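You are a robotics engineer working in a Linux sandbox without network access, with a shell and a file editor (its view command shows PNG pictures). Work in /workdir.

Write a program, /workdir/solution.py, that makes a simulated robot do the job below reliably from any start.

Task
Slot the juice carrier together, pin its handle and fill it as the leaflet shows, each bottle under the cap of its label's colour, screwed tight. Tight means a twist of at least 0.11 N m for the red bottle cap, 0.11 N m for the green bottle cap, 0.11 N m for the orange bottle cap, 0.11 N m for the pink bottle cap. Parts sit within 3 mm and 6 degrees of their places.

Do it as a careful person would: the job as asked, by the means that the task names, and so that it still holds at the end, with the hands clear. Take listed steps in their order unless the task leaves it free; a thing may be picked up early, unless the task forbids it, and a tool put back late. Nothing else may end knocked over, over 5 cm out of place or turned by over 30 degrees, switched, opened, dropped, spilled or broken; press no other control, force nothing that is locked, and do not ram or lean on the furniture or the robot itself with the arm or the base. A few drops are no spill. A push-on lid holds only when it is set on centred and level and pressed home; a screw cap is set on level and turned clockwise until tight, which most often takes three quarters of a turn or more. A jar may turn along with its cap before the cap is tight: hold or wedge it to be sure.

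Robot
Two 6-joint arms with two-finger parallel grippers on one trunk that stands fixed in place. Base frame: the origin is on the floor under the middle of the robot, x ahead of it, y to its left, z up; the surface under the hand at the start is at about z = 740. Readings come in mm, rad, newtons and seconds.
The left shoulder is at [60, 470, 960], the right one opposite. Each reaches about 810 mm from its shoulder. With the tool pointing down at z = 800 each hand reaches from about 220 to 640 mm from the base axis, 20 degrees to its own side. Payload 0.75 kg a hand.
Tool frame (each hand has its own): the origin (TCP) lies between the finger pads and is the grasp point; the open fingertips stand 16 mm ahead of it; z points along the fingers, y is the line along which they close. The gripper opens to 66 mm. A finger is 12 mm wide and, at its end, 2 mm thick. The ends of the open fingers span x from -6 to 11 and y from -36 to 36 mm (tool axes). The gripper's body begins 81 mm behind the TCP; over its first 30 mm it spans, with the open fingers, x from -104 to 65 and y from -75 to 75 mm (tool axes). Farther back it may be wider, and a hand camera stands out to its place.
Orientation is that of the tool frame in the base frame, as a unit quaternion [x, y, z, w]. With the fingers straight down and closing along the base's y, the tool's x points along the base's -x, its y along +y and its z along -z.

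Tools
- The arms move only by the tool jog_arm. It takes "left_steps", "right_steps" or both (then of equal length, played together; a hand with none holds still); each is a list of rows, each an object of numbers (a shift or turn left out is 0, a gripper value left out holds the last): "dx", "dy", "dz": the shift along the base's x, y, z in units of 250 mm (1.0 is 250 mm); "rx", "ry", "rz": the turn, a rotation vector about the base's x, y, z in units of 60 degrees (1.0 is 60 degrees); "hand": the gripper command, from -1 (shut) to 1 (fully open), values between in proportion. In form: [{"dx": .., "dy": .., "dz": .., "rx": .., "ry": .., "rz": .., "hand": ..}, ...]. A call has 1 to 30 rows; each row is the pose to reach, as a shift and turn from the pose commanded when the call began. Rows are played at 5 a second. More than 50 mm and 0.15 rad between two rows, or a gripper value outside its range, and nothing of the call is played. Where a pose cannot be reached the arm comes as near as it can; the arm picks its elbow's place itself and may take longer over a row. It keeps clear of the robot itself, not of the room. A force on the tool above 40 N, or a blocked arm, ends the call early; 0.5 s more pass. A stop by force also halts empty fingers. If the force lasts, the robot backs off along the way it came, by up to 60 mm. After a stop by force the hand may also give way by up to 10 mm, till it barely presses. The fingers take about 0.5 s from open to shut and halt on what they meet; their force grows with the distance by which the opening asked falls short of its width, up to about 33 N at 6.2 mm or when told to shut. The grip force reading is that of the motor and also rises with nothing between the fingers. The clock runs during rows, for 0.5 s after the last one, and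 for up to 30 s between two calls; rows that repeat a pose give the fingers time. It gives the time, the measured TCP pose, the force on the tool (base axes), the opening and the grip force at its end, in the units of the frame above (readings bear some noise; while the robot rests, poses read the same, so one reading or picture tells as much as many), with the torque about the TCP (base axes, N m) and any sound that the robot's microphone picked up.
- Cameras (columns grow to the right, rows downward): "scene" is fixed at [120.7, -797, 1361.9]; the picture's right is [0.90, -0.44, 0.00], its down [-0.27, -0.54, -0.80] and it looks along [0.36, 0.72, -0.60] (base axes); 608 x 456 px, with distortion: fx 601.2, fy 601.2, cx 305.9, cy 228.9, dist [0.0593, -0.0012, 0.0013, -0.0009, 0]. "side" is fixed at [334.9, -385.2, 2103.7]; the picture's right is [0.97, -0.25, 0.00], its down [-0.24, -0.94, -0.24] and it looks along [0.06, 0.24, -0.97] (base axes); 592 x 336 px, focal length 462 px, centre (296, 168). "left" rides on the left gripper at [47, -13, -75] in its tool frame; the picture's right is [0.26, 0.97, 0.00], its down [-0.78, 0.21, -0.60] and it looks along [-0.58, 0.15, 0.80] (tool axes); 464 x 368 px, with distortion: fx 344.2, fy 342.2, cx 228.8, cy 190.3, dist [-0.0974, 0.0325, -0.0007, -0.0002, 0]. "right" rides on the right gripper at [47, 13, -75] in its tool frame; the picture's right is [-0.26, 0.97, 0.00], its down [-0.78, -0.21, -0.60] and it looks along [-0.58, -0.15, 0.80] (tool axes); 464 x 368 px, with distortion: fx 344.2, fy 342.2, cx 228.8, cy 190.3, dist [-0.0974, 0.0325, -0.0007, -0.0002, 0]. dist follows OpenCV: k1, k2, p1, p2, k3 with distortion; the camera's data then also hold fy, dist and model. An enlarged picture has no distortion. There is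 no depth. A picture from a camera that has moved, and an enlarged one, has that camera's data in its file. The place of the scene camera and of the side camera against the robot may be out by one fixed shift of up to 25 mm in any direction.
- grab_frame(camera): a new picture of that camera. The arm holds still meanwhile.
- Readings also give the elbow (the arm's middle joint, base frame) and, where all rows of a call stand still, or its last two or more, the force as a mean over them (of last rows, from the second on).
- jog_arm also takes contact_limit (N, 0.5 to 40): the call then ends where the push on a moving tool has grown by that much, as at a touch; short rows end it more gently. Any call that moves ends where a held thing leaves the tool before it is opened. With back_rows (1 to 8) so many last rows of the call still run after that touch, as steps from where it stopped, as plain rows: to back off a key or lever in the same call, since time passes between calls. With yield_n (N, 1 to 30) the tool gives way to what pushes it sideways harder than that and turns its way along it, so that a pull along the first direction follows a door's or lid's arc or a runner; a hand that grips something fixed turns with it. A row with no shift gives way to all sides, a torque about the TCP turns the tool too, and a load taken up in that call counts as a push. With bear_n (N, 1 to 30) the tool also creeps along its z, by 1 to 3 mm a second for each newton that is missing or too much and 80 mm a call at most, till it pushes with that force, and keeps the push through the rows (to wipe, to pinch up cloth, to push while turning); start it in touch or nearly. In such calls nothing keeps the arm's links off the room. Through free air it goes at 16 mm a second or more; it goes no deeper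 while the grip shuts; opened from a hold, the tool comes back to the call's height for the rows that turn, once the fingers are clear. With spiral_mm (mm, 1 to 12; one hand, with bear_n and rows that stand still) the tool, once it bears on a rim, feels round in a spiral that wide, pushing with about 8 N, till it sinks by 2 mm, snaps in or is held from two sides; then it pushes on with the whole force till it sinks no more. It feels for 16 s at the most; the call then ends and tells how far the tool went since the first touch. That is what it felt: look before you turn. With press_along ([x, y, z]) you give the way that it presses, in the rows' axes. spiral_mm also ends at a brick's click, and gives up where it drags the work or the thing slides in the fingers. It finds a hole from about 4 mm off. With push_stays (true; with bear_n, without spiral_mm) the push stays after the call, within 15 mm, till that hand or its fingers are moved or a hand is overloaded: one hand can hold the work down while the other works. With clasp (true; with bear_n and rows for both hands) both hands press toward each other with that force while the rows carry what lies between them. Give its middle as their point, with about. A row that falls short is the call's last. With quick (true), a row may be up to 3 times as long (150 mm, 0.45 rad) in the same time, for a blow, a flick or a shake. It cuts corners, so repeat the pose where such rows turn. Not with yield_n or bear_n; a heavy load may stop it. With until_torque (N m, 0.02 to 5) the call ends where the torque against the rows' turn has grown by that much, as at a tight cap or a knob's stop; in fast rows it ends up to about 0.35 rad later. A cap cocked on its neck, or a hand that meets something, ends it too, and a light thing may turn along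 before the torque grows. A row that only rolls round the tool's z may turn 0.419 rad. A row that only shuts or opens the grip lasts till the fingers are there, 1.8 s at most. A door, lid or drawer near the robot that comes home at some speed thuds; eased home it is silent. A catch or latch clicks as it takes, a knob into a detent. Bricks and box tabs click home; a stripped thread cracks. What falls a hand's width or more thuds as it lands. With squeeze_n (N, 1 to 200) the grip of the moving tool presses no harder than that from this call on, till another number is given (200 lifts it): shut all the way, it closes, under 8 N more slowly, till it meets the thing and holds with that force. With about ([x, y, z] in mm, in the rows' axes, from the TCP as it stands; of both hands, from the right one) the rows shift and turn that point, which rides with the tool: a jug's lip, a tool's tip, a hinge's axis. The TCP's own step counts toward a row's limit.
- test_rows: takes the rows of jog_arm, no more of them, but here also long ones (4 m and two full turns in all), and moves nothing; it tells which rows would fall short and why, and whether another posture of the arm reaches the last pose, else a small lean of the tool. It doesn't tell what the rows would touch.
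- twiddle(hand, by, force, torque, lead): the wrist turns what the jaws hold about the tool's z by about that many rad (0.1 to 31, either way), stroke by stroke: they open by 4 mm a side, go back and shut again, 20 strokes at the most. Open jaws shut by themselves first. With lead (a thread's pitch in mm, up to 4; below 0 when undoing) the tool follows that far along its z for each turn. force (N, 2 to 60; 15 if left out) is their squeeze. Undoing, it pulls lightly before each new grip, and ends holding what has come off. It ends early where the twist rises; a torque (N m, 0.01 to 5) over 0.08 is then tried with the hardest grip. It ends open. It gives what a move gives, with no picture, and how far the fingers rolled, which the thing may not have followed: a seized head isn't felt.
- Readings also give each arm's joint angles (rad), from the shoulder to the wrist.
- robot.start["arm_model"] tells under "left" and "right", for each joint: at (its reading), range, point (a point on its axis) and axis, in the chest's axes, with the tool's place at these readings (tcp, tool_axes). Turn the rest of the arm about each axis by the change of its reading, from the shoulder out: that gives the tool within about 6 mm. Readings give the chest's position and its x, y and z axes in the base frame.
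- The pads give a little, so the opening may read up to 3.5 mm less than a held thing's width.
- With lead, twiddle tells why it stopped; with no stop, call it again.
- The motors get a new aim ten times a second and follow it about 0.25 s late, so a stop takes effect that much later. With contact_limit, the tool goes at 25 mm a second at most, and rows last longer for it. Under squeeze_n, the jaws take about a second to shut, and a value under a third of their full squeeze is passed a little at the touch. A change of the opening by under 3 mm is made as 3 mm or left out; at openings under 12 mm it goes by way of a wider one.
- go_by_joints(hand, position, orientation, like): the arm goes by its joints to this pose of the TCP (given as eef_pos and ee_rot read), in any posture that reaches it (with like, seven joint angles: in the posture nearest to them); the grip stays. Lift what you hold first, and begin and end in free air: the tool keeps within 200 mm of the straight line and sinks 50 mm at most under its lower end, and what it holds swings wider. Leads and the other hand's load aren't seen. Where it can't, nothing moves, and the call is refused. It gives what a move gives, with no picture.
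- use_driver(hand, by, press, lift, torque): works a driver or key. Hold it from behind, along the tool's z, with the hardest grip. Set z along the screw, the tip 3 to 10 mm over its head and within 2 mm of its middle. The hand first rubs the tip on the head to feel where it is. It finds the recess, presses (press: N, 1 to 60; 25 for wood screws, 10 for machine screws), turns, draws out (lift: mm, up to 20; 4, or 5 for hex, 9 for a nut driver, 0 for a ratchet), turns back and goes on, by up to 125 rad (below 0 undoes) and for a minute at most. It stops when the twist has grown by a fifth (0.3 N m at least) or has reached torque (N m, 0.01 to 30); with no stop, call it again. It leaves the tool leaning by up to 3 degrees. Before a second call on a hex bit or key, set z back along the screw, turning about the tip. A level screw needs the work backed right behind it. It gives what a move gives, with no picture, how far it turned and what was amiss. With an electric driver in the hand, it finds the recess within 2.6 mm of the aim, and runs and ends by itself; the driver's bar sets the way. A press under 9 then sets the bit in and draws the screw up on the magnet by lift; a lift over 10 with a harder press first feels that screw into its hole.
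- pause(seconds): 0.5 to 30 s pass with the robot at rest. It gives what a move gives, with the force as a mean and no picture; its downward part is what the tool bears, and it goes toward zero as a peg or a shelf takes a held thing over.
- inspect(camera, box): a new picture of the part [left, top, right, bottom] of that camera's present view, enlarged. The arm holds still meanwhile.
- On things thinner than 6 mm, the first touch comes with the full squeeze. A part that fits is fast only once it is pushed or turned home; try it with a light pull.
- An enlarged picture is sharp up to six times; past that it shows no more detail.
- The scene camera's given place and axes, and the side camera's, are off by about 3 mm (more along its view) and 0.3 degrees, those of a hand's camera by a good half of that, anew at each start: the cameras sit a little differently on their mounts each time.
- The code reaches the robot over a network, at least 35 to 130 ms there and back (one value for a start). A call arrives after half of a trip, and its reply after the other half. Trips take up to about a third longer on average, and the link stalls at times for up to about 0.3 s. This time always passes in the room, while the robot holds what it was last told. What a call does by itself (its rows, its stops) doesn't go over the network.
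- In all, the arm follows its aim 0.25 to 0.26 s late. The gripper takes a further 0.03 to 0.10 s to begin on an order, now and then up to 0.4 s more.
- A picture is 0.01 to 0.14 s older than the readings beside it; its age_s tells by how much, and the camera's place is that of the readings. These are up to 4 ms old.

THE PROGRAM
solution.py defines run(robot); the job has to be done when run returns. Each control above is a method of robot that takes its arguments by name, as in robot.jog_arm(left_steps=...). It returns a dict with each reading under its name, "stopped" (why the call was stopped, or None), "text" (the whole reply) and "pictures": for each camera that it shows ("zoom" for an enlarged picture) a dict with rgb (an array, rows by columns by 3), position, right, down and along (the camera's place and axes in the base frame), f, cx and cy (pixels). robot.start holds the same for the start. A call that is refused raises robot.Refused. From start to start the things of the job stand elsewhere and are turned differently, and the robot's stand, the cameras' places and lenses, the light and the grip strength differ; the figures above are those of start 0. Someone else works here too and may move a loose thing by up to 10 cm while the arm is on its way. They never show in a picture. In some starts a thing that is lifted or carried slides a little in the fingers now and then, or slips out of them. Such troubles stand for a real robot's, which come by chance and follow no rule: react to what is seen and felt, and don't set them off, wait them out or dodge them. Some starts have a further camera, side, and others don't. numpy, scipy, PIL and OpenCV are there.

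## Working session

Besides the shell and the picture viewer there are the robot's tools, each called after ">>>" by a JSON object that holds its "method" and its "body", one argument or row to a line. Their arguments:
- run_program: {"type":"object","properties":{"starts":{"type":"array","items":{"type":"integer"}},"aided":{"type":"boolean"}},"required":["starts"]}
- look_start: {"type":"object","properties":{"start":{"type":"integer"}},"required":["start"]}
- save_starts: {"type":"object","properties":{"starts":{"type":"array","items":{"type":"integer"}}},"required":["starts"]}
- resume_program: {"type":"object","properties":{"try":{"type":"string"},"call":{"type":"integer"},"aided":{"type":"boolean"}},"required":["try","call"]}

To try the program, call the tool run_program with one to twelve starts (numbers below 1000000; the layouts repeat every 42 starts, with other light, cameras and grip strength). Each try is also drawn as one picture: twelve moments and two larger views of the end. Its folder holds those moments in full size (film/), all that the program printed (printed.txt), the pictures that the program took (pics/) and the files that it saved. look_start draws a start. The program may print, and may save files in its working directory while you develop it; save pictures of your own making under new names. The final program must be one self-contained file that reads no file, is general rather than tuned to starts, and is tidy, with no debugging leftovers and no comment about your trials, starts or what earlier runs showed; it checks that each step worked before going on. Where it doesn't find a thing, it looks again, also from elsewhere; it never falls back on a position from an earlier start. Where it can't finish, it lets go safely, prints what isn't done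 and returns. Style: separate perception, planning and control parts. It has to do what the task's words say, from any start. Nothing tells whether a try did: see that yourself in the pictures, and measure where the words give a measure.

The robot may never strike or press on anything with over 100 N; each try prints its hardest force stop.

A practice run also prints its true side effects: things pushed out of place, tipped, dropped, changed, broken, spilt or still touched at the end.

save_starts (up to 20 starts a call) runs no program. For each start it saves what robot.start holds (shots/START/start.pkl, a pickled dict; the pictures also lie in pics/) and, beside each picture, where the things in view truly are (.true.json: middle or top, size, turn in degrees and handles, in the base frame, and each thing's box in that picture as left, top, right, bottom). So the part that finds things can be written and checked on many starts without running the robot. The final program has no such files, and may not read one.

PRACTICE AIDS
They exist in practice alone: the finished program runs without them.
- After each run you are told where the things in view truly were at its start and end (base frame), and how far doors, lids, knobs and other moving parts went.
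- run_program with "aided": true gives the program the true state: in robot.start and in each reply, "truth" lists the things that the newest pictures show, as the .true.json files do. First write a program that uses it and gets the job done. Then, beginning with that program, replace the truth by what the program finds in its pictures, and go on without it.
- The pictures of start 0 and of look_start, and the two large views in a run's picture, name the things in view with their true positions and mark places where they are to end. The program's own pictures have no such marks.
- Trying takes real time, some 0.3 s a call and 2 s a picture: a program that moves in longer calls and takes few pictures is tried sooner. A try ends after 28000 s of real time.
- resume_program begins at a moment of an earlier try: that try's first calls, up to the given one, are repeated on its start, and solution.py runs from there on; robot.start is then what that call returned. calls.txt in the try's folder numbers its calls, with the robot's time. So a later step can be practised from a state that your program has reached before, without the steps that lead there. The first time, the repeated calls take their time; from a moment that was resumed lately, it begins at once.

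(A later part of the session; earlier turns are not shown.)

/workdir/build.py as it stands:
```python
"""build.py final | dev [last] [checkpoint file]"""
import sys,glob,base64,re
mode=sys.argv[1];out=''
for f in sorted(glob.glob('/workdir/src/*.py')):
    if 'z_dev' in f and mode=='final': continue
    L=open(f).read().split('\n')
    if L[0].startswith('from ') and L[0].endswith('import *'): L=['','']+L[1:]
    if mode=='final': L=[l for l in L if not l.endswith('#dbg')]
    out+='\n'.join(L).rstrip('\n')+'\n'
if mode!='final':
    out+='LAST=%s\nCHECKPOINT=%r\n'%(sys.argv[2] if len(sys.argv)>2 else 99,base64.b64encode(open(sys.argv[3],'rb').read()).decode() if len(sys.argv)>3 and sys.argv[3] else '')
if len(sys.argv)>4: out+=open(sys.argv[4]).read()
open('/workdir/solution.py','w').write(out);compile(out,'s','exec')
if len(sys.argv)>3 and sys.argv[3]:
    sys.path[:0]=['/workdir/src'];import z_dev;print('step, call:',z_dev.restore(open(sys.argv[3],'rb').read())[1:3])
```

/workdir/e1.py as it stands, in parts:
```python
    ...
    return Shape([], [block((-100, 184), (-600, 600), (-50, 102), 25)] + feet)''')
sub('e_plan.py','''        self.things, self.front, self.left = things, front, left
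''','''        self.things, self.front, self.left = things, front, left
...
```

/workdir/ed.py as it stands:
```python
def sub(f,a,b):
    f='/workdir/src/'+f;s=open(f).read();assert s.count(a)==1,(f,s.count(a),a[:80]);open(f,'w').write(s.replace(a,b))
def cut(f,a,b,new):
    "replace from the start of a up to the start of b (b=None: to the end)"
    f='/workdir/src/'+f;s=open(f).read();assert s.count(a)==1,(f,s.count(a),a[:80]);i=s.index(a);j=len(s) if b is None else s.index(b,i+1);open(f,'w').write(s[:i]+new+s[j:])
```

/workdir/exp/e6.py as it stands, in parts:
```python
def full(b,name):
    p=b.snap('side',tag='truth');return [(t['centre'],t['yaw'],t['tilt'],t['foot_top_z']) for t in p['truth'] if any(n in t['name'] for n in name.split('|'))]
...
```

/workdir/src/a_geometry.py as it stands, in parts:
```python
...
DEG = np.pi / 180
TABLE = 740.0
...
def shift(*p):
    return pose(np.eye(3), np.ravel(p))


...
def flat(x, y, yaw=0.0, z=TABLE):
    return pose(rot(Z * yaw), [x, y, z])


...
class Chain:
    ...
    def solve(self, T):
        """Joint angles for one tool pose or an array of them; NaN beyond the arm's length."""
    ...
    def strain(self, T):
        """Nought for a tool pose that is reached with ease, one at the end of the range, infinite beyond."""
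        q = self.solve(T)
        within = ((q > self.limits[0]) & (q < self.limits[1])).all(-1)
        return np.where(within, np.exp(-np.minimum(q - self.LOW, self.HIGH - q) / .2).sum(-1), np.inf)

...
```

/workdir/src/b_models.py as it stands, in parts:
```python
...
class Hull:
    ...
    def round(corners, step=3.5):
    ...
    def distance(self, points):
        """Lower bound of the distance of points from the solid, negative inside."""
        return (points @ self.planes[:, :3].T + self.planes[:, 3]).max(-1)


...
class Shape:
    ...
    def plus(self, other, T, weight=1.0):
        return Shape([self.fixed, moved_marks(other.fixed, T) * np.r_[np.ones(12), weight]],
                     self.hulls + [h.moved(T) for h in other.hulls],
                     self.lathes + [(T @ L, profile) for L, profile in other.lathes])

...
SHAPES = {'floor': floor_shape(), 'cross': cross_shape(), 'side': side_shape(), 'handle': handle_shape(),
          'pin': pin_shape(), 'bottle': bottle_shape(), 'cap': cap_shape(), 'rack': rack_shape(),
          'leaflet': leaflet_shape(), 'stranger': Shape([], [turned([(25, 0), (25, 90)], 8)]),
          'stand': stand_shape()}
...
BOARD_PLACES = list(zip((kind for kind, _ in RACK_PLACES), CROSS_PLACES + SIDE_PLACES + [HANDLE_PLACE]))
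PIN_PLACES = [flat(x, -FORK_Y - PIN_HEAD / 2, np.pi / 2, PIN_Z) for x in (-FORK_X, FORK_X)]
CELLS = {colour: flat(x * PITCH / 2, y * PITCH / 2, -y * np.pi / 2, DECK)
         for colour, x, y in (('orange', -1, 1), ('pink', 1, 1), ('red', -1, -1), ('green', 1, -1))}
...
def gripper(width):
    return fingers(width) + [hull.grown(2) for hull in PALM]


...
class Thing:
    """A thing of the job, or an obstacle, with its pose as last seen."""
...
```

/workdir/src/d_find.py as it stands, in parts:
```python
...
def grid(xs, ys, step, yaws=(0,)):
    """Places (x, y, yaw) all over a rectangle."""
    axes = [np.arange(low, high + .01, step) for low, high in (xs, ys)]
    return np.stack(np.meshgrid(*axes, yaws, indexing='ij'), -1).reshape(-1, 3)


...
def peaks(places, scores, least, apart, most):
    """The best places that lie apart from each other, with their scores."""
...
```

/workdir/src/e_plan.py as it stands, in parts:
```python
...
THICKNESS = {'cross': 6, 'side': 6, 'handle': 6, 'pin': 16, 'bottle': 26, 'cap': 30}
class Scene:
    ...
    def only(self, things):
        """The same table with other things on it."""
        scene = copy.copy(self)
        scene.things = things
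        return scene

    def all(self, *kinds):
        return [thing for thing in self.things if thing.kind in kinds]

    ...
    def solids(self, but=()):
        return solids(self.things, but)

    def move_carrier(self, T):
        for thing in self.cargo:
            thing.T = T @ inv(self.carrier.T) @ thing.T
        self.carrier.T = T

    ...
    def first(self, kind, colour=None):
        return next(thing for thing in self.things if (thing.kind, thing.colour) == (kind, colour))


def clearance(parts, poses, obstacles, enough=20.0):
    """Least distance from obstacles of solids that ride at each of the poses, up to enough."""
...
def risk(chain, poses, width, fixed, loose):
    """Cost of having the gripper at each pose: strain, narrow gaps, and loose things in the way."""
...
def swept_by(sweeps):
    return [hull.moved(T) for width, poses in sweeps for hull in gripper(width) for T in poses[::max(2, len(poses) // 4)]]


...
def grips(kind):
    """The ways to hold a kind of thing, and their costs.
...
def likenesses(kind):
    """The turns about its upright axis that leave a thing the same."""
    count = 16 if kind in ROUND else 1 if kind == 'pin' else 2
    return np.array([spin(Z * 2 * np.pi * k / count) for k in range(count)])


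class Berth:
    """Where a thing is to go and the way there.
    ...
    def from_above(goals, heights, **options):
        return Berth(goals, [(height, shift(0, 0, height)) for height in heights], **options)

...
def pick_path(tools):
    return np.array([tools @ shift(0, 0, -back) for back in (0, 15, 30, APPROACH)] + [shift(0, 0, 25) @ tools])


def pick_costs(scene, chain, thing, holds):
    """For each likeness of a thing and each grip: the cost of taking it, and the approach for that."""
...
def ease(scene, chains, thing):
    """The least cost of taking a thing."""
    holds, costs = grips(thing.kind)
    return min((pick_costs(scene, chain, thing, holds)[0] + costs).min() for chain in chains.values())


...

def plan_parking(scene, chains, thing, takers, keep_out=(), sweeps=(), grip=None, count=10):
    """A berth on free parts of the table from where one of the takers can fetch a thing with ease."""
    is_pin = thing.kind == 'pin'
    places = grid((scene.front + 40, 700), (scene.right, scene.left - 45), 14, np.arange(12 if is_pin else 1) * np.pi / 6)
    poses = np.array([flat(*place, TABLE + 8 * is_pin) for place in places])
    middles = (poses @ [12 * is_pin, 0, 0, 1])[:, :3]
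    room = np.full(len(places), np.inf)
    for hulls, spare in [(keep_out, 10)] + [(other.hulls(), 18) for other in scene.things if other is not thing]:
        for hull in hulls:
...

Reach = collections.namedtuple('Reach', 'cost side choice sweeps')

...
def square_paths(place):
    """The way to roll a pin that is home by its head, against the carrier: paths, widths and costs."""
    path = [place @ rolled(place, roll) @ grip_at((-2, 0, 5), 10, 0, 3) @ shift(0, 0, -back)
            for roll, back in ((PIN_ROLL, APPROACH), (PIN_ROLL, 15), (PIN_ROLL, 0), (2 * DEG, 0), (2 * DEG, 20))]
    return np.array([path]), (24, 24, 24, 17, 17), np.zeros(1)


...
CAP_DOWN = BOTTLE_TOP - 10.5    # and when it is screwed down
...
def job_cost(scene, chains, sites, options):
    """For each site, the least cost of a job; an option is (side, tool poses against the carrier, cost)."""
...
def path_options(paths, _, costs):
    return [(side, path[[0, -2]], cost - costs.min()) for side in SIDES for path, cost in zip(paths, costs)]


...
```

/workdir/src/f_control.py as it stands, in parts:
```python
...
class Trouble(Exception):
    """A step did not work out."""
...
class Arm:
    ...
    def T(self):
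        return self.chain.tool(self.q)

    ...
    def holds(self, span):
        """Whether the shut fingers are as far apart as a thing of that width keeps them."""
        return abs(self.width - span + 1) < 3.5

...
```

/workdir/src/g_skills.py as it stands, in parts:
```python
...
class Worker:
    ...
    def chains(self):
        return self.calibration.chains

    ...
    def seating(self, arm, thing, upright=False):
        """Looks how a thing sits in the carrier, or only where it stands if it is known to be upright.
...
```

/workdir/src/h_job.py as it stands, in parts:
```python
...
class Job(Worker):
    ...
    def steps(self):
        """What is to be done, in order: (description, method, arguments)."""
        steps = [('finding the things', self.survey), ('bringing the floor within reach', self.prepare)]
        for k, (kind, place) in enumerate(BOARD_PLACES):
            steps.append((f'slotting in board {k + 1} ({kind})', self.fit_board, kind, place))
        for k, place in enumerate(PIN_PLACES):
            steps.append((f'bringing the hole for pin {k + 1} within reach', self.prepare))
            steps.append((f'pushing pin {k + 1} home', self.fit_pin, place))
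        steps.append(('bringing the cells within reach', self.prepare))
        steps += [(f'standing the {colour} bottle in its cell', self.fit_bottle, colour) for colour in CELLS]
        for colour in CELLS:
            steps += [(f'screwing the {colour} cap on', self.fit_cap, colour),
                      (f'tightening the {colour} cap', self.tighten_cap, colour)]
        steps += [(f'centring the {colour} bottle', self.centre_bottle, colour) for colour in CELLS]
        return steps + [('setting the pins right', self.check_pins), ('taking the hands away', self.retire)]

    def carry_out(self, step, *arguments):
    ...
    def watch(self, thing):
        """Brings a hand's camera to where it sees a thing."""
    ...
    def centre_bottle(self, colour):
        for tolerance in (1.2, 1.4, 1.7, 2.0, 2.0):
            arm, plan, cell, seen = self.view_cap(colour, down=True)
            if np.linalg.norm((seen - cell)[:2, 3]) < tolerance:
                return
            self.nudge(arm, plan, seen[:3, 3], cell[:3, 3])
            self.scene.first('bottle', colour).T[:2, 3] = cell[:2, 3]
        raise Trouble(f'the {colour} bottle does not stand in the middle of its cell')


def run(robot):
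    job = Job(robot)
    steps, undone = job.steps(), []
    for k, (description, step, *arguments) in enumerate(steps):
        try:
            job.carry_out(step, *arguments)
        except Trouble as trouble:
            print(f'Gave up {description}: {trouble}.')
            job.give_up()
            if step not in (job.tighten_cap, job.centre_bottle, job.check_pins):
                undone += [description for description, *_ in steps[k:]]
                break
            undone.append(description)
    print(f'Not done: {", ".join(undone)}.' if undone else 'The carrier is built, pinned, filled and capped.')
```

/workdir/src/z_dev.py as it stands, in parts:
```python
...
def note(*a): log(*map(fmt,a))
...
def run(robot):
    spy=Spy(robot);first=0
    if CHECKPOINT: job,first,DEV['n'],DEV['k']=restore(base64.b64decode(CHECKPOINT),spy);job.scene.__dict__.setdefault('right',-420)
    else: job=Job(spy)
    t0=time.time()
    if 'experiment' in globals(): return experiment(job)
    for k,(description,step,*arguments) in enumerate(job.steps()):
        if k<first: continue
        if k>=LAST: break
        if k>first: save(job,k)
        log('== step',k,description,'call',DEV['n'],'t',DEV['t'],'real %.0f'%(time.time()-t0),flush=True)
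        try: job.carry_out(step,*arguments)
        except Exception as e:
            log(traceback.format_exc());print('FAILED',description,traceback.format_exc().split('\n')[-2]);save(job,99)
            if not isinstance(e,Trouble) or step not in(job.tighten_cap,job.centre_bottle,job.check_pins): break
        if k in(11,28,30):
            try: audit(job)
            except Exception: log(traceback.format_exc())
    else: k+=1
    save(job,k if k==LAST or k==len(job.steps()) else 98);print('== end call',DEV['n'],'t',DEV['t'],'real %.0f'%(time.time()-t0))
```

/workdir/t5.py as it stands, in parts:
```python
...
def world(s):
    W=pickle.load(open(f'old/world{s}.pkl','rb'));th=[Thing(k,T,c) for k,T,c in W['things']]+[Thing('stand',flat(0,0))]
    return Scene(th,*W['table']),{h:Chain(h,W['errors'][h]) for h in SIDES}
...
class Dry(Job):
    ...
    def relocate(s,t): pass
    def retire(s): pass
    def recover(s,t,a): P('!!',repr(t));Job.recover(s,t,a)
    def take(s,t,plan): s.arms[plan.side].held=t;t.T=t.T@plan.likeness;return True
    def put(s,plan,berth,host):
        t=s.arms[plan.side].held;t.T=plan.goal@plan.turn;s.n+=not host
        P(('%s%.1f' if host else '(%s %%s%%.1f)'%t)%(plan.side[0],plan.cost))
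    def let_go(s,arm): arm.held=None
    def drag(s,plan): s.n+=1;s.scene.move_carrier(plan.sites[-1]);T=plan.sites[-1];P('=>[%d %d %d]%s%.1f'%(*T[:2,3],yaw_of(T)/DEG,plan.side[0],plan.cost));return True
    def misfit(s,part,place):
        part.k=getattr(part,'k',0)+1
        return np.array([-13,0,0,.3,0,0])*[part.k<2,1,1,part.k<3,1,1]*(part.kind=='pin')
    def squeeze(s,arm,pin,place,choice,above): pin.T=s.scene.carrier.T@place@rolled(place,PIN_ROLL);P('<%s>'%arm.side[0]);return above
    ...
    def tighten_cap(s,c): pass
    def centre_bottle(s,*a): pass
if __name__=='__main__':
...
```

View /workdir/v/a.png

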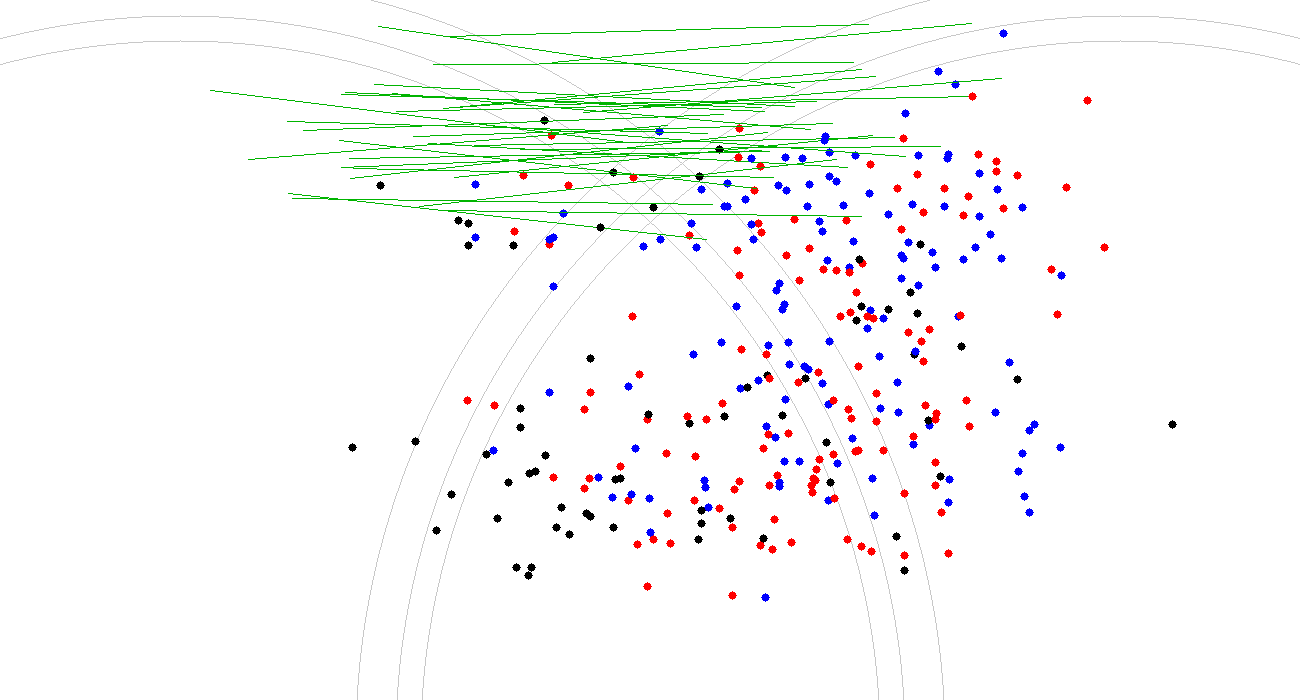

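```bash
cd /workdir && python - <<'E'
s=open('t5.py').read()
s=s.replace("    def retire(s): pass\n","    def retire(s): pass\n    def watch(s,t): pass\n")
s=s.replace("""        return np.array([-13,0,0,.3,0,0])*[part.k<2,1,1,part.k<3,1,1]*(part.kind=='pin')""","""        return np.array([-13,0,0,.3,0,0])*[part.k<2,1,1,part.k in(1,2,4),1,1]*(part.kind=='pin')""")
s=s.replace("s.scene.move_carrier(plan.sites[-1]);T=plan.sites[-1]","T=plan.sites[-1]@flat(*np.random.randn(3)*[1.5,1.5,.02],0);s.scene.move_carrier(T)")
s=s.replace("t.T=plan.goal@plan.turn;s.n+=not host","t.T=plan.goal@plan.turn;s.n+=not host")
open('t5.py','w').write(s)
E
(export OMP_NUM_THREADS=1 OPENBLAS_NUM_THREADS=1; timeout 570 python t5.py 2 3 15 9 0 1 4 5 6 7 > /tmp/d1.txt 2>&1 & timeout 570 python t5.py 16 20 29 8 10 11 12 13 14 17 > /tmp/d2.txt 2>&1; wait); cat /tmp/d1.txt /tmp/d2.txt
```

```text
2 [470 105 -93] | l0.7 l0.8 l0.8 l2.3 l3.3 l0.6 | l2.2 <l> <l> | =>[438 60 -93]l0.6 !! OutOfReach('the place for the pin is out of reach') =>[471 58 -95]l0.7 (orange bottle r2.1) (red bottle l2.3) !! OutOfReach('there is no room to set the green bottle down') =>[441 62 -95]l0.7 (pin r10.1) r1.3 <r> <r> | (pink cap r1.3) =>[388 -50 -140]r1.7 r1.1 r0.9 l0.7 r0.7 r2.2 r2.9w35 r1.4 r2.6w35 r2.3 l2.5w50 l2.6 l2.7w40 <l> <r> extra 8 108s
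3 [537 31 -82] | (pink bottle l2.0) =>[440 42 -98]l1.1 l0.8 l0.9 l1.0 l2.3 l3.4 l0.8 | l2.9 <l> <l> | r1.4 <r> <r> | =>[423 -19 6]l1.9 (orange bottle r3.2) l0.6 l0.8 r1.2 r4.9 (orange cap r3.9) l1.5 l2.6w45 l3.9 l2.7w40 r4.4 r2.4w45 r1.7 r2.7w35 <r> !! OutOfReach('the pin cannot be reached') =>[425 -195 6]r1.3 extra 6 66s
15 [561 -1 -86] | (pink cap l1.5) =>[426 27 4]l2.3 l0.7 l0.9 l1.0 l2.6 l3.3 l1.4 | r2.3 <l> <r> | (green cap r1.3) =>[426 -20 -67]l1.3 (pin l12.7) r1.2 <r> <r> | (orange cap r4.1) (green cap r4.7) =>[412 -196 -82]r1.6 r1.7 r0.6 r0.6 r1.6 r2.3 r3.1w45 (pink cap l1.7) r1.8 r2.8w40 r1.9 r2.6w40 r2.8 r2.8w35 <r> <r> extra 9 64s
9 [494 -84 -95] | (green bottle r1.3) (orange cap r1.7) =>[397 -21 175]r1.0 l1.6 l1.0 l0.7 l2.3 l3.9 l1.1 | =>[413 -114 -49]r1.4 r2.5 <r> <r> | (pin l8.9) r1.5 <r> <r> | =>[394 -71 -141]r1.0 r0.7 r0.5 r2.0 r0.6 r1.5 r2.7w35 r3.2 r2.6w40 r2.4 l2.5w45 r1.6 l2.7w40 <l> <r> extra 6 87s
0 [425 -112 -86] | =>[374 -100 -85]r0.5 l1.5 r2.2 r2.6 l2.5 l3.8 l1.2 | l1.4 <l> <l> | (red bottle r0.8) r2.8 <r> <r> | =>[405 -180 -85]r0.6 r1.4 r0.7 r0.5 r0.8 r1.6 r3.3w35 r1.5 r2.9w45 r1.6 r2.6w45 r1.5 r2.6w40 <r> <r> extra 3 74s
1 [560 22 174] | (pink bottle r1.5) (green cap r1.9) =>[409 27 175]l1.5 l1.1 l0.8 l0.6 l2.4 l3.4 l1.2 | (orange bottle r1.9) (pink cap r4.6) =>[388 -5 -125]r1.8 l1.1 <l> <l> | =>[438 -5 -155]r0.9 l2.0 <r> <l> | (pink bottle r2.2) (red bottle r5.4) =>[389 -1 -153]r0.8 r1.0 r1.0 l0.5 r2.5 r2.2 r2.8w40 r1.6 r2.6w40 l3.2 l2.5w50 r2.1 l2.6w35 <l> <l> extra 10 78s
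4 [536 85 -171] | =>[491 92 -171]l0.9 l1.2 l0.9 l0.6 l2.3 l3.4 l0.7 | (red bottle r1.7) =>[506 61 -153]l7.7 =>[505 59 -96]r2.4 l1.8 <l> <l> | (orange bottle r1.4) r2.7 <r> <r> | (red bottle r1.5) (green cap r3.0) =>[411 -37 -117]l5.7 =>[396 -82 -126]r0.6 r0.7 r1.7 r0.7 r0.7 r2.0 r3.2w30 r1.6 r2.5w40 r1.7 l2.5w45 r1.8 r2.5w40 <l> <r> extra 9 93s
5 [445 -53 -91] | 16 [486 -47 80] | (orange bottle r1.1) (green cap l1.9) =>[349 41 95]r1.4 l0.9 l0.7 l0.7 l2.5 l3.7 l2.6 | r2.4 <r> <r> | !! OutOfReach('the place for the pin is out of reach') =>[361 12 94]l0.5 !! OutOfReach('the place for the pin is out of reach') =>[348 -20 93]l0.6 !! OutOfReach('the place for the pin is out of reach') =>[347 -51 94]r0.5 (red bottle r1.7) (pin r7.8) l1.4 <l> <l> | =>[395 -53 -145]r1.5 r0.7 r0.7 r1.9 r0.8 r1.7 r2.8w35 (pink cap l1.5) r1.8 r2.6w35 r2.0 l2.5w45 l1.6 l2.6w40 <l> <r> extra 10 92s
20 [503 49 -91] | (green bottle r1.2) (green cap l6.7) =>[438 59 -107]l1.1 l0.8 l0.8 l0.8 l2.2 l3.5 l0.6 | l1.1 <l> <l> | (pin r6.6) r4.1 <r> <r> | (pink cap r3.8) (green cap l2.2) =>[388 58 -33]l1.0 l4.4 l1.0 r0.7 r0.7 (orange cap r2.3) l1.8 l2.3w45 (pink cap r1.9) l1.8 l2.7w35 r1.7 r2.5w50 l1.9 r2.7w35 <l> <r> extra 9 87s
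29 [435 8 -90] | l0.9 l1.1 l1.7 l2.5 l3.5 l0.7 | l3.0 <l> <l> | (pin l5.6) r3.4 (orange bottle r0.9) <r> <r> | (orange bottle r1.5) =>[418 -177 -87]r1.5 r0.9 (pink bottle l1.6) r1.1 r1.5 r0.5 r1.7 r3.3w30 r2.0 r2.9w40 r1.7 r2.5w40 r1.5 r2.7w35 <r> !! OutOfReach('the pin cannot be reached') =>[388 -193 -88]r0.3 extra 6 80s
8 [477 -44 -86] | =>[403 -34 169]r1.3 l2.2 l1.3 l0.8 l2.4 l3.9 l1.1 | =>[422 -82 -54]r1.4 r1.1 <l> <r> | r3.0 <r> <r> | =>[416 -198 -99]r0.9 r0.7 r0.6 r1.3 r0.6 (orange cap l2.4) r1.6 r3.2w35 r2.5 r2.8w45 r1.5 r2.4w45 (green cap l3.5) r1.5 r2.6w40 <r> <r> extra 5 69s
10 [451 96 -94] | l0.8 l0.8 l0.8 l2.3 l3.3 l0.5 | l1.9 <l> <l> | (pink bottle r1.3) r5.2 <r> <r> | =>[347 14 -153]l0.9 r0.8 r0.6 l1.4 l1.4 r1.8 r2.7w50 r1.5 r2.5w40 l3.8 l2.5w50 r2.1 l2.6w40 <l> !! OutOfReach('the pin cannot be reached') =>[351 -18 -153]r0.6 extra 3 71s
11 [370 48 -91] | l0.7 l0.7 l0.8 l2.5 l3.3 l0.4 | (pin r3.3) l2.2 <l> <l> | (pin l6.4) r1.5 <r> <r> | (pink bottle r1.7) (red bottle r1.2) =>[360 -66 -120]r1.1 r0.7 r0.7 r0.6 l0.9 r1.9 r3.0w35 r4.1 r2.6w45 r1.7 l2.5w50 r1.5 r2.6w35 <l> <r> extra 5 75s
12 [439 6 -89] | l0.9 l1.1 l1.9 l2.4 l3.5 l0.8 | l1.4 <l> <l> | (pin l3.1) r1.5 (green bottle r1.0) <r> <r> | (green cap l2.6) =>[344 -83 -119]r1.4 r0.6 r1.2 r0.6 r0.5 r1.4 r2.7w40 r1.6 r2.6w35 r1.5 r2.5w45 l1.7 r2.6w35 <l> !! OutOfReach('the pin cannot be reached') =>[360 -53 -136]r0.4 extra 5 88s
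13 [441 32 -88] | 
```

```bash
cd /workdir && cat > /tmp/e3.py <<'E'
import sys;sys.path[:0]=['/workdir']
from ed import *
cut('e_plan.py','def plan_parking(','Reach = collections','''def free_places(scene, thing, keep_out, sweeps):
    """Places (x, y, yaw) on bare parts of the table for a loose thing, its poses there, and the room to spare."""
    is_pin = thing.kind == 'pin'
    yaws = np.arange(12 if is_pin else 1) * 30 * DEG
    places = grid((scene.front + 40, 700), (scene.right, scene.left - 45), 14, yaws)
    poses = np.array([flat(*place, TABLE + 8 * is_pin) for place in places])
    middles = (poses @ [12 * is_pin, 0, 0, 1])[:, :3] * [1, 1, 0]
    room = np.full(len(places), np.inf)
    for hulls, spare in [(keep_out, 10)] + [(other.hulls(), 18) for other in scene.things if other is not thing]:
        for hull in hulls:
            tall = 18 * (hull.corners[:, 2].max() > TABLE + 45) + 10 * (thing.kind == 'bottle')
            for z in (10, 45):
                room = np.minimum(room, hull.distance(middles + (TABLE + z) * Z) - 20 - spare - tall)
    for hull in swept_by(sweeps):
        for z in np.arange(10, thing.shape.corners[:, 2].max() + 15, 20):
            room = np.minimum(room, hull.distance(middles + (TABLE + z) * Z) - 38)
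    return places[room > 0], poses[room > 0], room[room > 0]


def plan_parking(scene, chains, thing, takers, keep_out=(), sweeps=(), grip=None, count=10):
    """A berth on bare parts of the table from where one of the takers can fetch a thing with ease."""
    places, poses, room = free_places(scene, thing, keep_out, sweeps)
    (holds, hold_costs), turns = grips(thing.kind), likenesses(thing.kind)[::2]
    fixed, loose, width = scene.fixed([thing]), solids(scene.loose([thing])), THICKNESS[thing.kind] + 10
    fetches = poses[:, None] @ turns @ (holds[4] if grip is None else grip)
    taking = np.min([chains[side].strain(fetches).min(1) for side in takers], 0)
    costs = taking + np.exp(-room / 20) + np.linalg.norm(poses[:, :3, 3] - thing.T[:3, 3], axis=1) / 600
    rows = np.flatnonzero(np.isfinite(costs))
    giving = []
    for chain in chains.values():
        picks = pick_costs(scene, chain, thing, holds)[0].min(0) + hold_costs
        for g in np.flatnonzero(np.isfinite(picks)):
            giving += [(chain, hold, picks[g], picks[g] + chain.strain(poses[rows] @ hold)) for hold in turns @ holds[g]]
    if not giving or not len(rows):
        return None
    guesses = np.array([guess for *_, guess in giving])
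    order = np.argsort(costs[rows] + guesses.min(0))[:400]
    rows, choices = rows[order], guesses.argmin(0)[order]
    costs = costs[rows] - taking[rows]
    costs += np.min([risk(chains[side], fetches[rows], width, fixed + list(keep_out), loose).min(1) for side in takers], 0)
    for choice in set(choices):
        chain, hold, pick, _ = giving[choice]
        path = pick_path(poses[rows[choices == choice]] @ hold)
        costs[choices == choice] += pick + risk(chain, path, width, fixed, loose).max(0)
    found = peaks(places[rows], 1 / costs, 0, 20, count)
    goals = [flat(*place, poses[0, 2, 3]) for place, _ in found]
    return goals and Berth.from_above(goals, (0, 15, 35), costs=[.5 / score for _, score in found])


''')
sub('e_plan.py',"return [(side, path[[0, -2]], cost - costs.min())","return [(side, path, cost - costs.min())")
E
python /tmp/e3.py; grep -n "def peaks" -A16 src/d_find.py; grep -n "def grid" -A8 src/*.py; (export OMP_NUM_THREADS=1 OPENBLAS_NUM_THREADS=1; timeout 570 python t5.py 2 3 15 9 10 > /tmp/d1.txt 2>&1 & timeout 570 python t5.py 16 20 29 12 4 > /tmp/d2.txt 2>&1; wait); cat /tmp/d1.txt /tmp/d2.txt
```

```text
78:def peaks(places, scores, least, apart, most):
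79-    """The best places that lie apart from each other, with their scores."""
80-    found, scores = [], scores.copy()
81-    while len(found) < most and len(scores) and scores.max() > least:
82-        best = scores.argmax()
83-        found.append((places[best], scores[best]))
84-        scores[np.linalg.norm(places[:, :2] - places[best, :2], axis=1) < apart] = -1
85-    return found
86-
87-
88-def solids(things, but=()):
89-    return [hull for thing in things if thing not in but for hull in thing.hulls()]
90-
91-
92-def levelled(thing, T):
93-    """The pose of a thing that stands upright on what it stood on before."""
94-    return flat(*T[:2, 3], yaw_of(T), thing.T[2, 3])
src/d_find.py:9:def grid(xs, ys, step, yaws=(0,)):
src/d_find.py-10-    """Places (x, y, yaw) all over a rectangle."""
src/d_find.py-11-    axes = [np.arange(low, high + .01, step) for low, high in (xs, ys)]
src/d_find.py-12-    return np.stack(np.meshgrid(*axes, yaws, indexing='ij'), -1).reshape(-1, 3)
src/d_find.py-13-
src/d_find.py-14-
src/d_find.py-15-def around(T, reach):
src/d_find.py-16-    return [(centre - reach, centre + reach) for centre in T[:2, 3]]
src/d_find.py-17-
2 [470 105 -93] | l0.7 l0.8 l0.8 l2.3 l3.3 l0.6 | l2.2 <l> <l> | =>[439 59 -93]l0.6 (orange bottle r0.9) (pin r10.5) (orange bottle r1.1) (red bottle r1.8) r1.4 <r> <r> | (pink cap r1.2) =>[392 -52 -139]r1.7 r0.7 r0.9 l0.7 r0.7 r2.2 r3.0w35 r1.4 r2.6w35 r2.3 l2.5w50 l2.6 l2.7w35 <l> <r> extra 7 91s
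3 [537 31 -82] | (pink bottle l1.4) =>[439 43 -96]l1.1 l0.7 l0.9 l1.1 l2.3 l3.4 l0.8 | l2.9 <l> <l> | r1.4 <r> <r> | =>[423 14 -7]l1.2 (orange bottle r2.2) l1.2 l0.8 r1.2 r5.1 (orange cap r2.3) l2.5 l2.4w45 l3.8 l2.7w35 r4.4 r2.5w45 r1.7 r2.7w35 <r> !! OutOfReach('the pin cannot be reached') =>[423 -180 -7]r2.0 extra 6 72s
15 [561 -1 -86] | (pink cap l1.3) =>[428 29 2]l2.3 l0.7 l0.9 l1.1 l2.6 l3.3 l1.4 | r2.3 <l> <r> | =>[441 -19 -57]l1.1 (pin l14.1) r1.1 <r> <r> | (orange cap r3.3) (red cap r3.7) (green cap r1.5) =>[444 -243 -133]r2.2 r1.2 r0.5 r0.6 r1.5 r2.1 r2.5w50 (pink cap l1.4) r1.7 r2.5w40 r2.5 r2.4w45 r1.4 r2.5w35 !! OutOfReach('the pin cannot be reached') =>[427 -241 -88]r0.5 <r> extra 10 107s
9 [494 -84 -95] | (green bottle r1.0) (orange cap r1.5) =>[412 -18 174]r1.0 l1.7 l1.1 l0.8 l2.3 l3.8 l1.1 | =>[427 -102 -51]r1.5 r1.9 <l> <r> | (pin l8.2) r1.2 <r> <r> | =>[393 -68 -140]r1.0 r0.7 r0.5 r2.0 r0.6 r1.5 r2.7w40 r3.2 r2.6w35 r2.2 l2.5w45 r1.6 r2.7w45 <l> <r> extra 6 95s
10 [451 96 -94] | l0.8 l0.8 l0.8 l2.3 l3.3 l0.5 | l1.9 <l> <l> | (pink bottle r1.0) r5.2 <r> <r> | (red bottle r1.3) =>[350 -69 -110]l1.7 r0.9 r0.6 r0.7 l1.4 r2.1 r3.3w35 r1.5 r2.7w45 r2.5 r2.5w45 r1.8 r2.6w35 <l> <r> extra 3 97s
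16 [486 -47 80] | (orange bottle r0.9) (green cap r1.5) =>[348 42 94]r1.4 l0.9 l0.7 l0.7 l2.5 l3.7 l2.6 | r2.4 <r> <r> | (red bottle r1.9) (pin r9.4) l2.4 <l> <l> | (red cap r2.3) =>[396 11 -24]r3.2 (orange bottle r1.1) l1.0 (pink bottle r1.6) l1.2 r0.6 r0.7 (orange cap r1.8) l2.0 l2.4w45 l1.6 l2.9w35 r1.6 r2.5w50 r1.5 r2.6w45 <r> <r> extra 10 74s
20 [503 49 -91] | (green bottle r1.1) (green cap l7.7) =>[437 60 -104]l1.1 l0.8 l0.8 l0.8 l2.3 l3.4 l0.6 | l1.2 <l> <l> | (pin r8.6) (green bottle r1.0) r1.9 <r> <r> | (pink cap r4.5) =>[390 60 -43]l0.9 l3.4 l1.2 r0.8 r0.8 (orange cap r2.1) l1.8 l2.4w45 (pink cap r1.7) l1.9 l3.0w30 r1.7 r2.5w50 r1.7 r2.7w35 <l> <r> extra 9 104s
29 [435 8 -90] | l0.9 l1.1 l1.7 l2.5 l3.5 l0.7 | l3.0 <l> <l> | (pin l6.5) r3.3 (orange bottle r0.8) <r> <r> | (orange bottle r1.1) =>[421 -180 -90]r1.5 r1.0 (pink bottle l1.4) r1.1 r1.5 r0.5 r1.7 r3.3w35 r2.0 r2.8w45 r1.5 r2.6w35 r1.5 r2.6w40 <r> !! OutOfReach('the pin cannot be reached') =>[407 -210 -90]r0.3 extra 6 103s
12 [439 6 -89] | l0.9 l1.1 l1.9 l2.4 l3.5 l0.8 | l1.4 <l> <l> | (pin l3.1) r1.6 (green bottle r0.9) <r> <r> | (green cap r1.8) =>[359 -51 -120]r1.1 r0.8 r1.2 r0.7 r0.5 r1.6 r3.4w35 r1.6 r2.6w45 r1.5 l2.5w50 l1.7 r2.6w35 <l> <r> extra 4 98s
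4 [536 85 -171] | =>[495 93 -172]l0.9 l1.3 l0.9 l0.6 l2.3 l3.4 l0.7 | (red bottle r1.4) =>[504 56 -156]l7.7 =>[508 57 -95]r2.5 l1.8 <l> <l> | (orange bottle r1.0) r2.7 <r> <r> | (red bottle r1.1) (green cap r2.4) =>[411 -39 -120]l5.9 =>[393 -83 -128]r0.6 r0.7 r1.7 r0.7 r0.7 r2.0 r3.0w40 r1.6 r2.5w40 r1.7 l2.5w50 r1.8 r2.6w40 <l> <r> extra 9 100s
```

```bash
cd /workdir && cat > t27.py <<'E'
from t5 import *
for s,site in ((3,(423,14,-7)),(15,(444,-243,-133)),(29,(421,-180,-90))):
    sc,ch=world(s);C=flat(*site[:2],site[2]*DEG)
    car=Thing('carrier',C);caps=[Thing('cap',C@T@shift(0,0,CAP_DOWN)) for T in CELLS.values()]
    for c in caps: c.loose=False
    sc2=sc.only([car]+caps+sc.all('rack','leaflet','stand','stranger'))
    body=SHAPES['floor']
    for k,T in BOARD_PLACES: body=body.plus(SHAPES[k],T)
    for T in CELLS.values(): body=body.plus(SHAPES['bottle'],T)
    car.shape=body
    for place in PIN_PLACES:
        paths,w,c=square_paths(place)
        print(s,'job',job_cost(sc2,ch,C[None],path_options(paths,w,c)))
        for side,chain in ch.items():
            P_=C@paths[0];print('  ',side,'strain',chain.strain(P_).round(1),'risk',np.array([risk(chain,P_[k][None],w[k],sc2.fixed(),[])[0] for k in range(5)]).round(1),'q',chain.solve(P_[[2,3]]).round(2).tolist())
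            print('        ',{t.kind:clearance(gripper(24),P_,t.hulls()).round(1).tolist() for t in sc2.things if clearance(gripper(24),P_,t.hulls()).min()<8})
E
python t27.py
```

```text
3 job [0.3]
   left strain [0.8 0.9 0.9 0.8 0.8] risk [0.9 1.1 1.8 2.1 1. ] q [[1.18, 0.86, 1.16, -0.4, 1.11, 2.85], [1.09, 0.98, 0.89, -0.11, 1.36, 2.58]]
         {'carrier': [16.8, 7.2, 2.4, 0.4, 5.8], 'cap': [20.0, 20.0, 20.0, 4.6, 7.0]}
   right strain [0.2 0.2 0.3 0.2 0.2] risk [0.3 0.4 1.1 1.6 0.5] q [[1.16, 0.73, 1.45, -0.45, 0.71, -0.03], [1.04, 0.78, 1.32, -0.01, 0.86, -0.41]]
         {'carrier': [16.8, 7.2, 2.4, 0.4, 5.8], 'cap': [20.0, 20.0, 20.0, 4.6, 7.0]}
3 job [inf]
   left strain [inf inf inf inf inf] risk [inf inf inf inf inf] q [[0.81, nan, nan, nan, nan, nan], [0.87, nan, nan, nan, nan, nan]]
         {'carrier': [16.8, 7.2, 2.4, 0.4, 5.8], 'cap': [20.0, 20.0, 20.0, 4.6, 7.0]}
   right strain [inf inf inf inf inf] risk [inf inf inf inf inf] q [[0.7, nan, nan, nan, nan, nan], [0.77, nan, nan, nan, nan, nan]]
         {'carrier': [16.8, 7.2, 2.4, 0.4, 5.8], 'cap': [20.0, 20.0, 20.0, 4.6, 7.0]}
15 job [inf]
   left strain [inf inf inf inf inf] risk [inf inf inf inf inf] q [[0.89, nan, nan, nan, nan, nan], [0.98, nan, nan, nan, nan, nan]]
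         {'carrier': [16.8, 7.2, 2.4, 0.4, 5.8], 'cap': [20.0, 20.0, 20.0, 4.6, 7.0]}
   right strain [inf 1.4 1.2 0.2 0.2] risk [inf 1.5 2.  1.5 0.5] q [[0.72, 1.09, 0.73, -0.24, 1.63, 1.47], [0.71, 0.81, 1.25, -0.23, 1.1, 1.56]]
         {'carrier': [16.8, 7.2, 2.4, 0.4, 5.8], 'cap': [20.0, 20.0, 20.0, 4.6, 7.0]}
15 job [inf]
   left strain [inf inf inf inf inf] risk [inf inf inf inf inf] q [[1.27, nan, nan, nan, nan, nan], [1.2, nan, nan, nan, nan, nan]]
         {'carrier': [16.8, 7.2, 2.4, 0.4, 5.8], 'cap': [20.0, 20.0, 20.0, 4.6, 7.0]}
   right strain [1.  inf inf 0.3 0.2] risk [1.1 inf inf 1.6 0.5] q [[0.6, 0.26, 2.37, -0.59, 0.17, 1.92], [0.65, 0.35, 2.13, -0.32, 0.61, 1.64]]
         {'carrier': [16.8, 7.2, 2.4, 0.4, 5.8], 'cap': [20.0, 20.0, 20.0, 4.6, 7.0]}
29 job [0.3]
   left strain [0.5 0.7 0.9 inf inf] risk [0.6 0.9 1.7 inf inf] q [[1.01, 1.05, 0.79, 0.07, 0.87, 0.99], [1.07, nan, nan, nan, nan, nan]]
         {'carrier': [16.8, 7.2, 2.4, 0.4, 5.8], 'cap': [20.0, 20.0, 20.0, 4.6, 7.0]}
   right strain [0.3 0.3 0.3 0.2 0.1] risk [0.4 0.5 1.1 1.5 0.4] q [[0.97, 0.87, 1.16, -0.35, 1.28, 1.01], [0.9, 0.69, 1.47, -0.21, 0.89, 0.96]]
         {'carrier': [16.8, 7.2, 2.4, 0.4, 5.8], 'cap': [20.0, 20.0, 20.0, 4.6, 7.0]}
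29 job [0.7]
   left strain [inf inf inf inf inf] risk [inf inf inf inf inf] q [[1.2, nan, nan, nan, nan, nan], [1.17, nan, nan, nan, nan, nan]]
         {'carrier': [16.8, 7.2, 2.4, 0.4, 5.8], 'cap': [20.0, 20.0, 20.0, 4.6, 7.0], 'stranger': [14.4, 9.7, -4.3, 20.0, 20.0]}
   right strain [0.4 0.6 0.7 0.3 0.3] risk [0.5 0.8 inf 1.7 0.5] q [[0.42, 0.36, 2.18, 0.64, 0.37, -0.18], [0.57, 0.39, 2.05, -0.13, 0.52, 0.63]]
         {'carrier': [16.8, 7.2, 2.4, 0.4, 5.8], 'cap': [20.0, 20.0, 20.0, 4.6, 7.0], 'stranger': [14.4, 9.7, -4.3, 20.0, 20.0]}
```

```bash
cd /workdir && cat > /tmp/e4.py <<'E'
import sys;sys.path[:0]=['/workdir']
from ed import *
sub('h_job.py','''        return steps + [('setting the pins right', self.check_pins), ('taking the hands away', self.retire)]
''','''        steps += [('setting the pins right', self.check_pins), ('checking the bottles', self.check_bottles)]
        return steps + [('taking the hands away', self.retire)]
''')
sub('h_job.py','''        raise Trouble(f'the {colour} bottle does not stand in the middle of its cell')
''','''        raise Trouble(f'the {colour} bottle does not stand in the middle of its cell')

    def check_bottles(self):
        """Centres again the bottles that the work on the pins has shaken out of place."""
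        for colour, cell in CELLS.items():
            cap = self.scene.first('cap', colour)
            self.watch(cap)
            off = (self.seating(self.busy, cap, upright=True)[1] - cell)[:2, 3]
            note('CHECK', colour, off)  #dbg
            if np.linalg.norm(off) > 2.2:
                self.centre_bottle(colour)
''')
sub('h_job.py',"(job.tighten_cap, job.centre_bottle, job.check_pins)","(job.tighten_cap, job.centre_bottle, job.check_pins, job.check_bottles)")
sub('z_dev.py',"(job.tighten_cap,job.centre_bottle,job.check_pins)","(job.tighten_cap,job.centre_bottle,job.check_pins,job.check_bottles)")
sub('z_dev.py',"k in(11,28,30)","k in(11,28,31)")
E
python /tmp/e4.py; sed -i 's/    def centre_bottle(s,\*a): pass/    def centre_bottle(s,*a): pass\n    def check_bottles(s): pass/' t5.py; python build.py dev
(export OMP_NUM_THREADS=1 OPENBLAS_NUM_THREADS=1; nohup nice python t5.py 0 1 5 6 7 8 11 13 14 17 18 19 21 22 23 24 25 26 27 28 30 31 > /tmp/d3.txt 2>&1 &)
```

```text
(no output)
```

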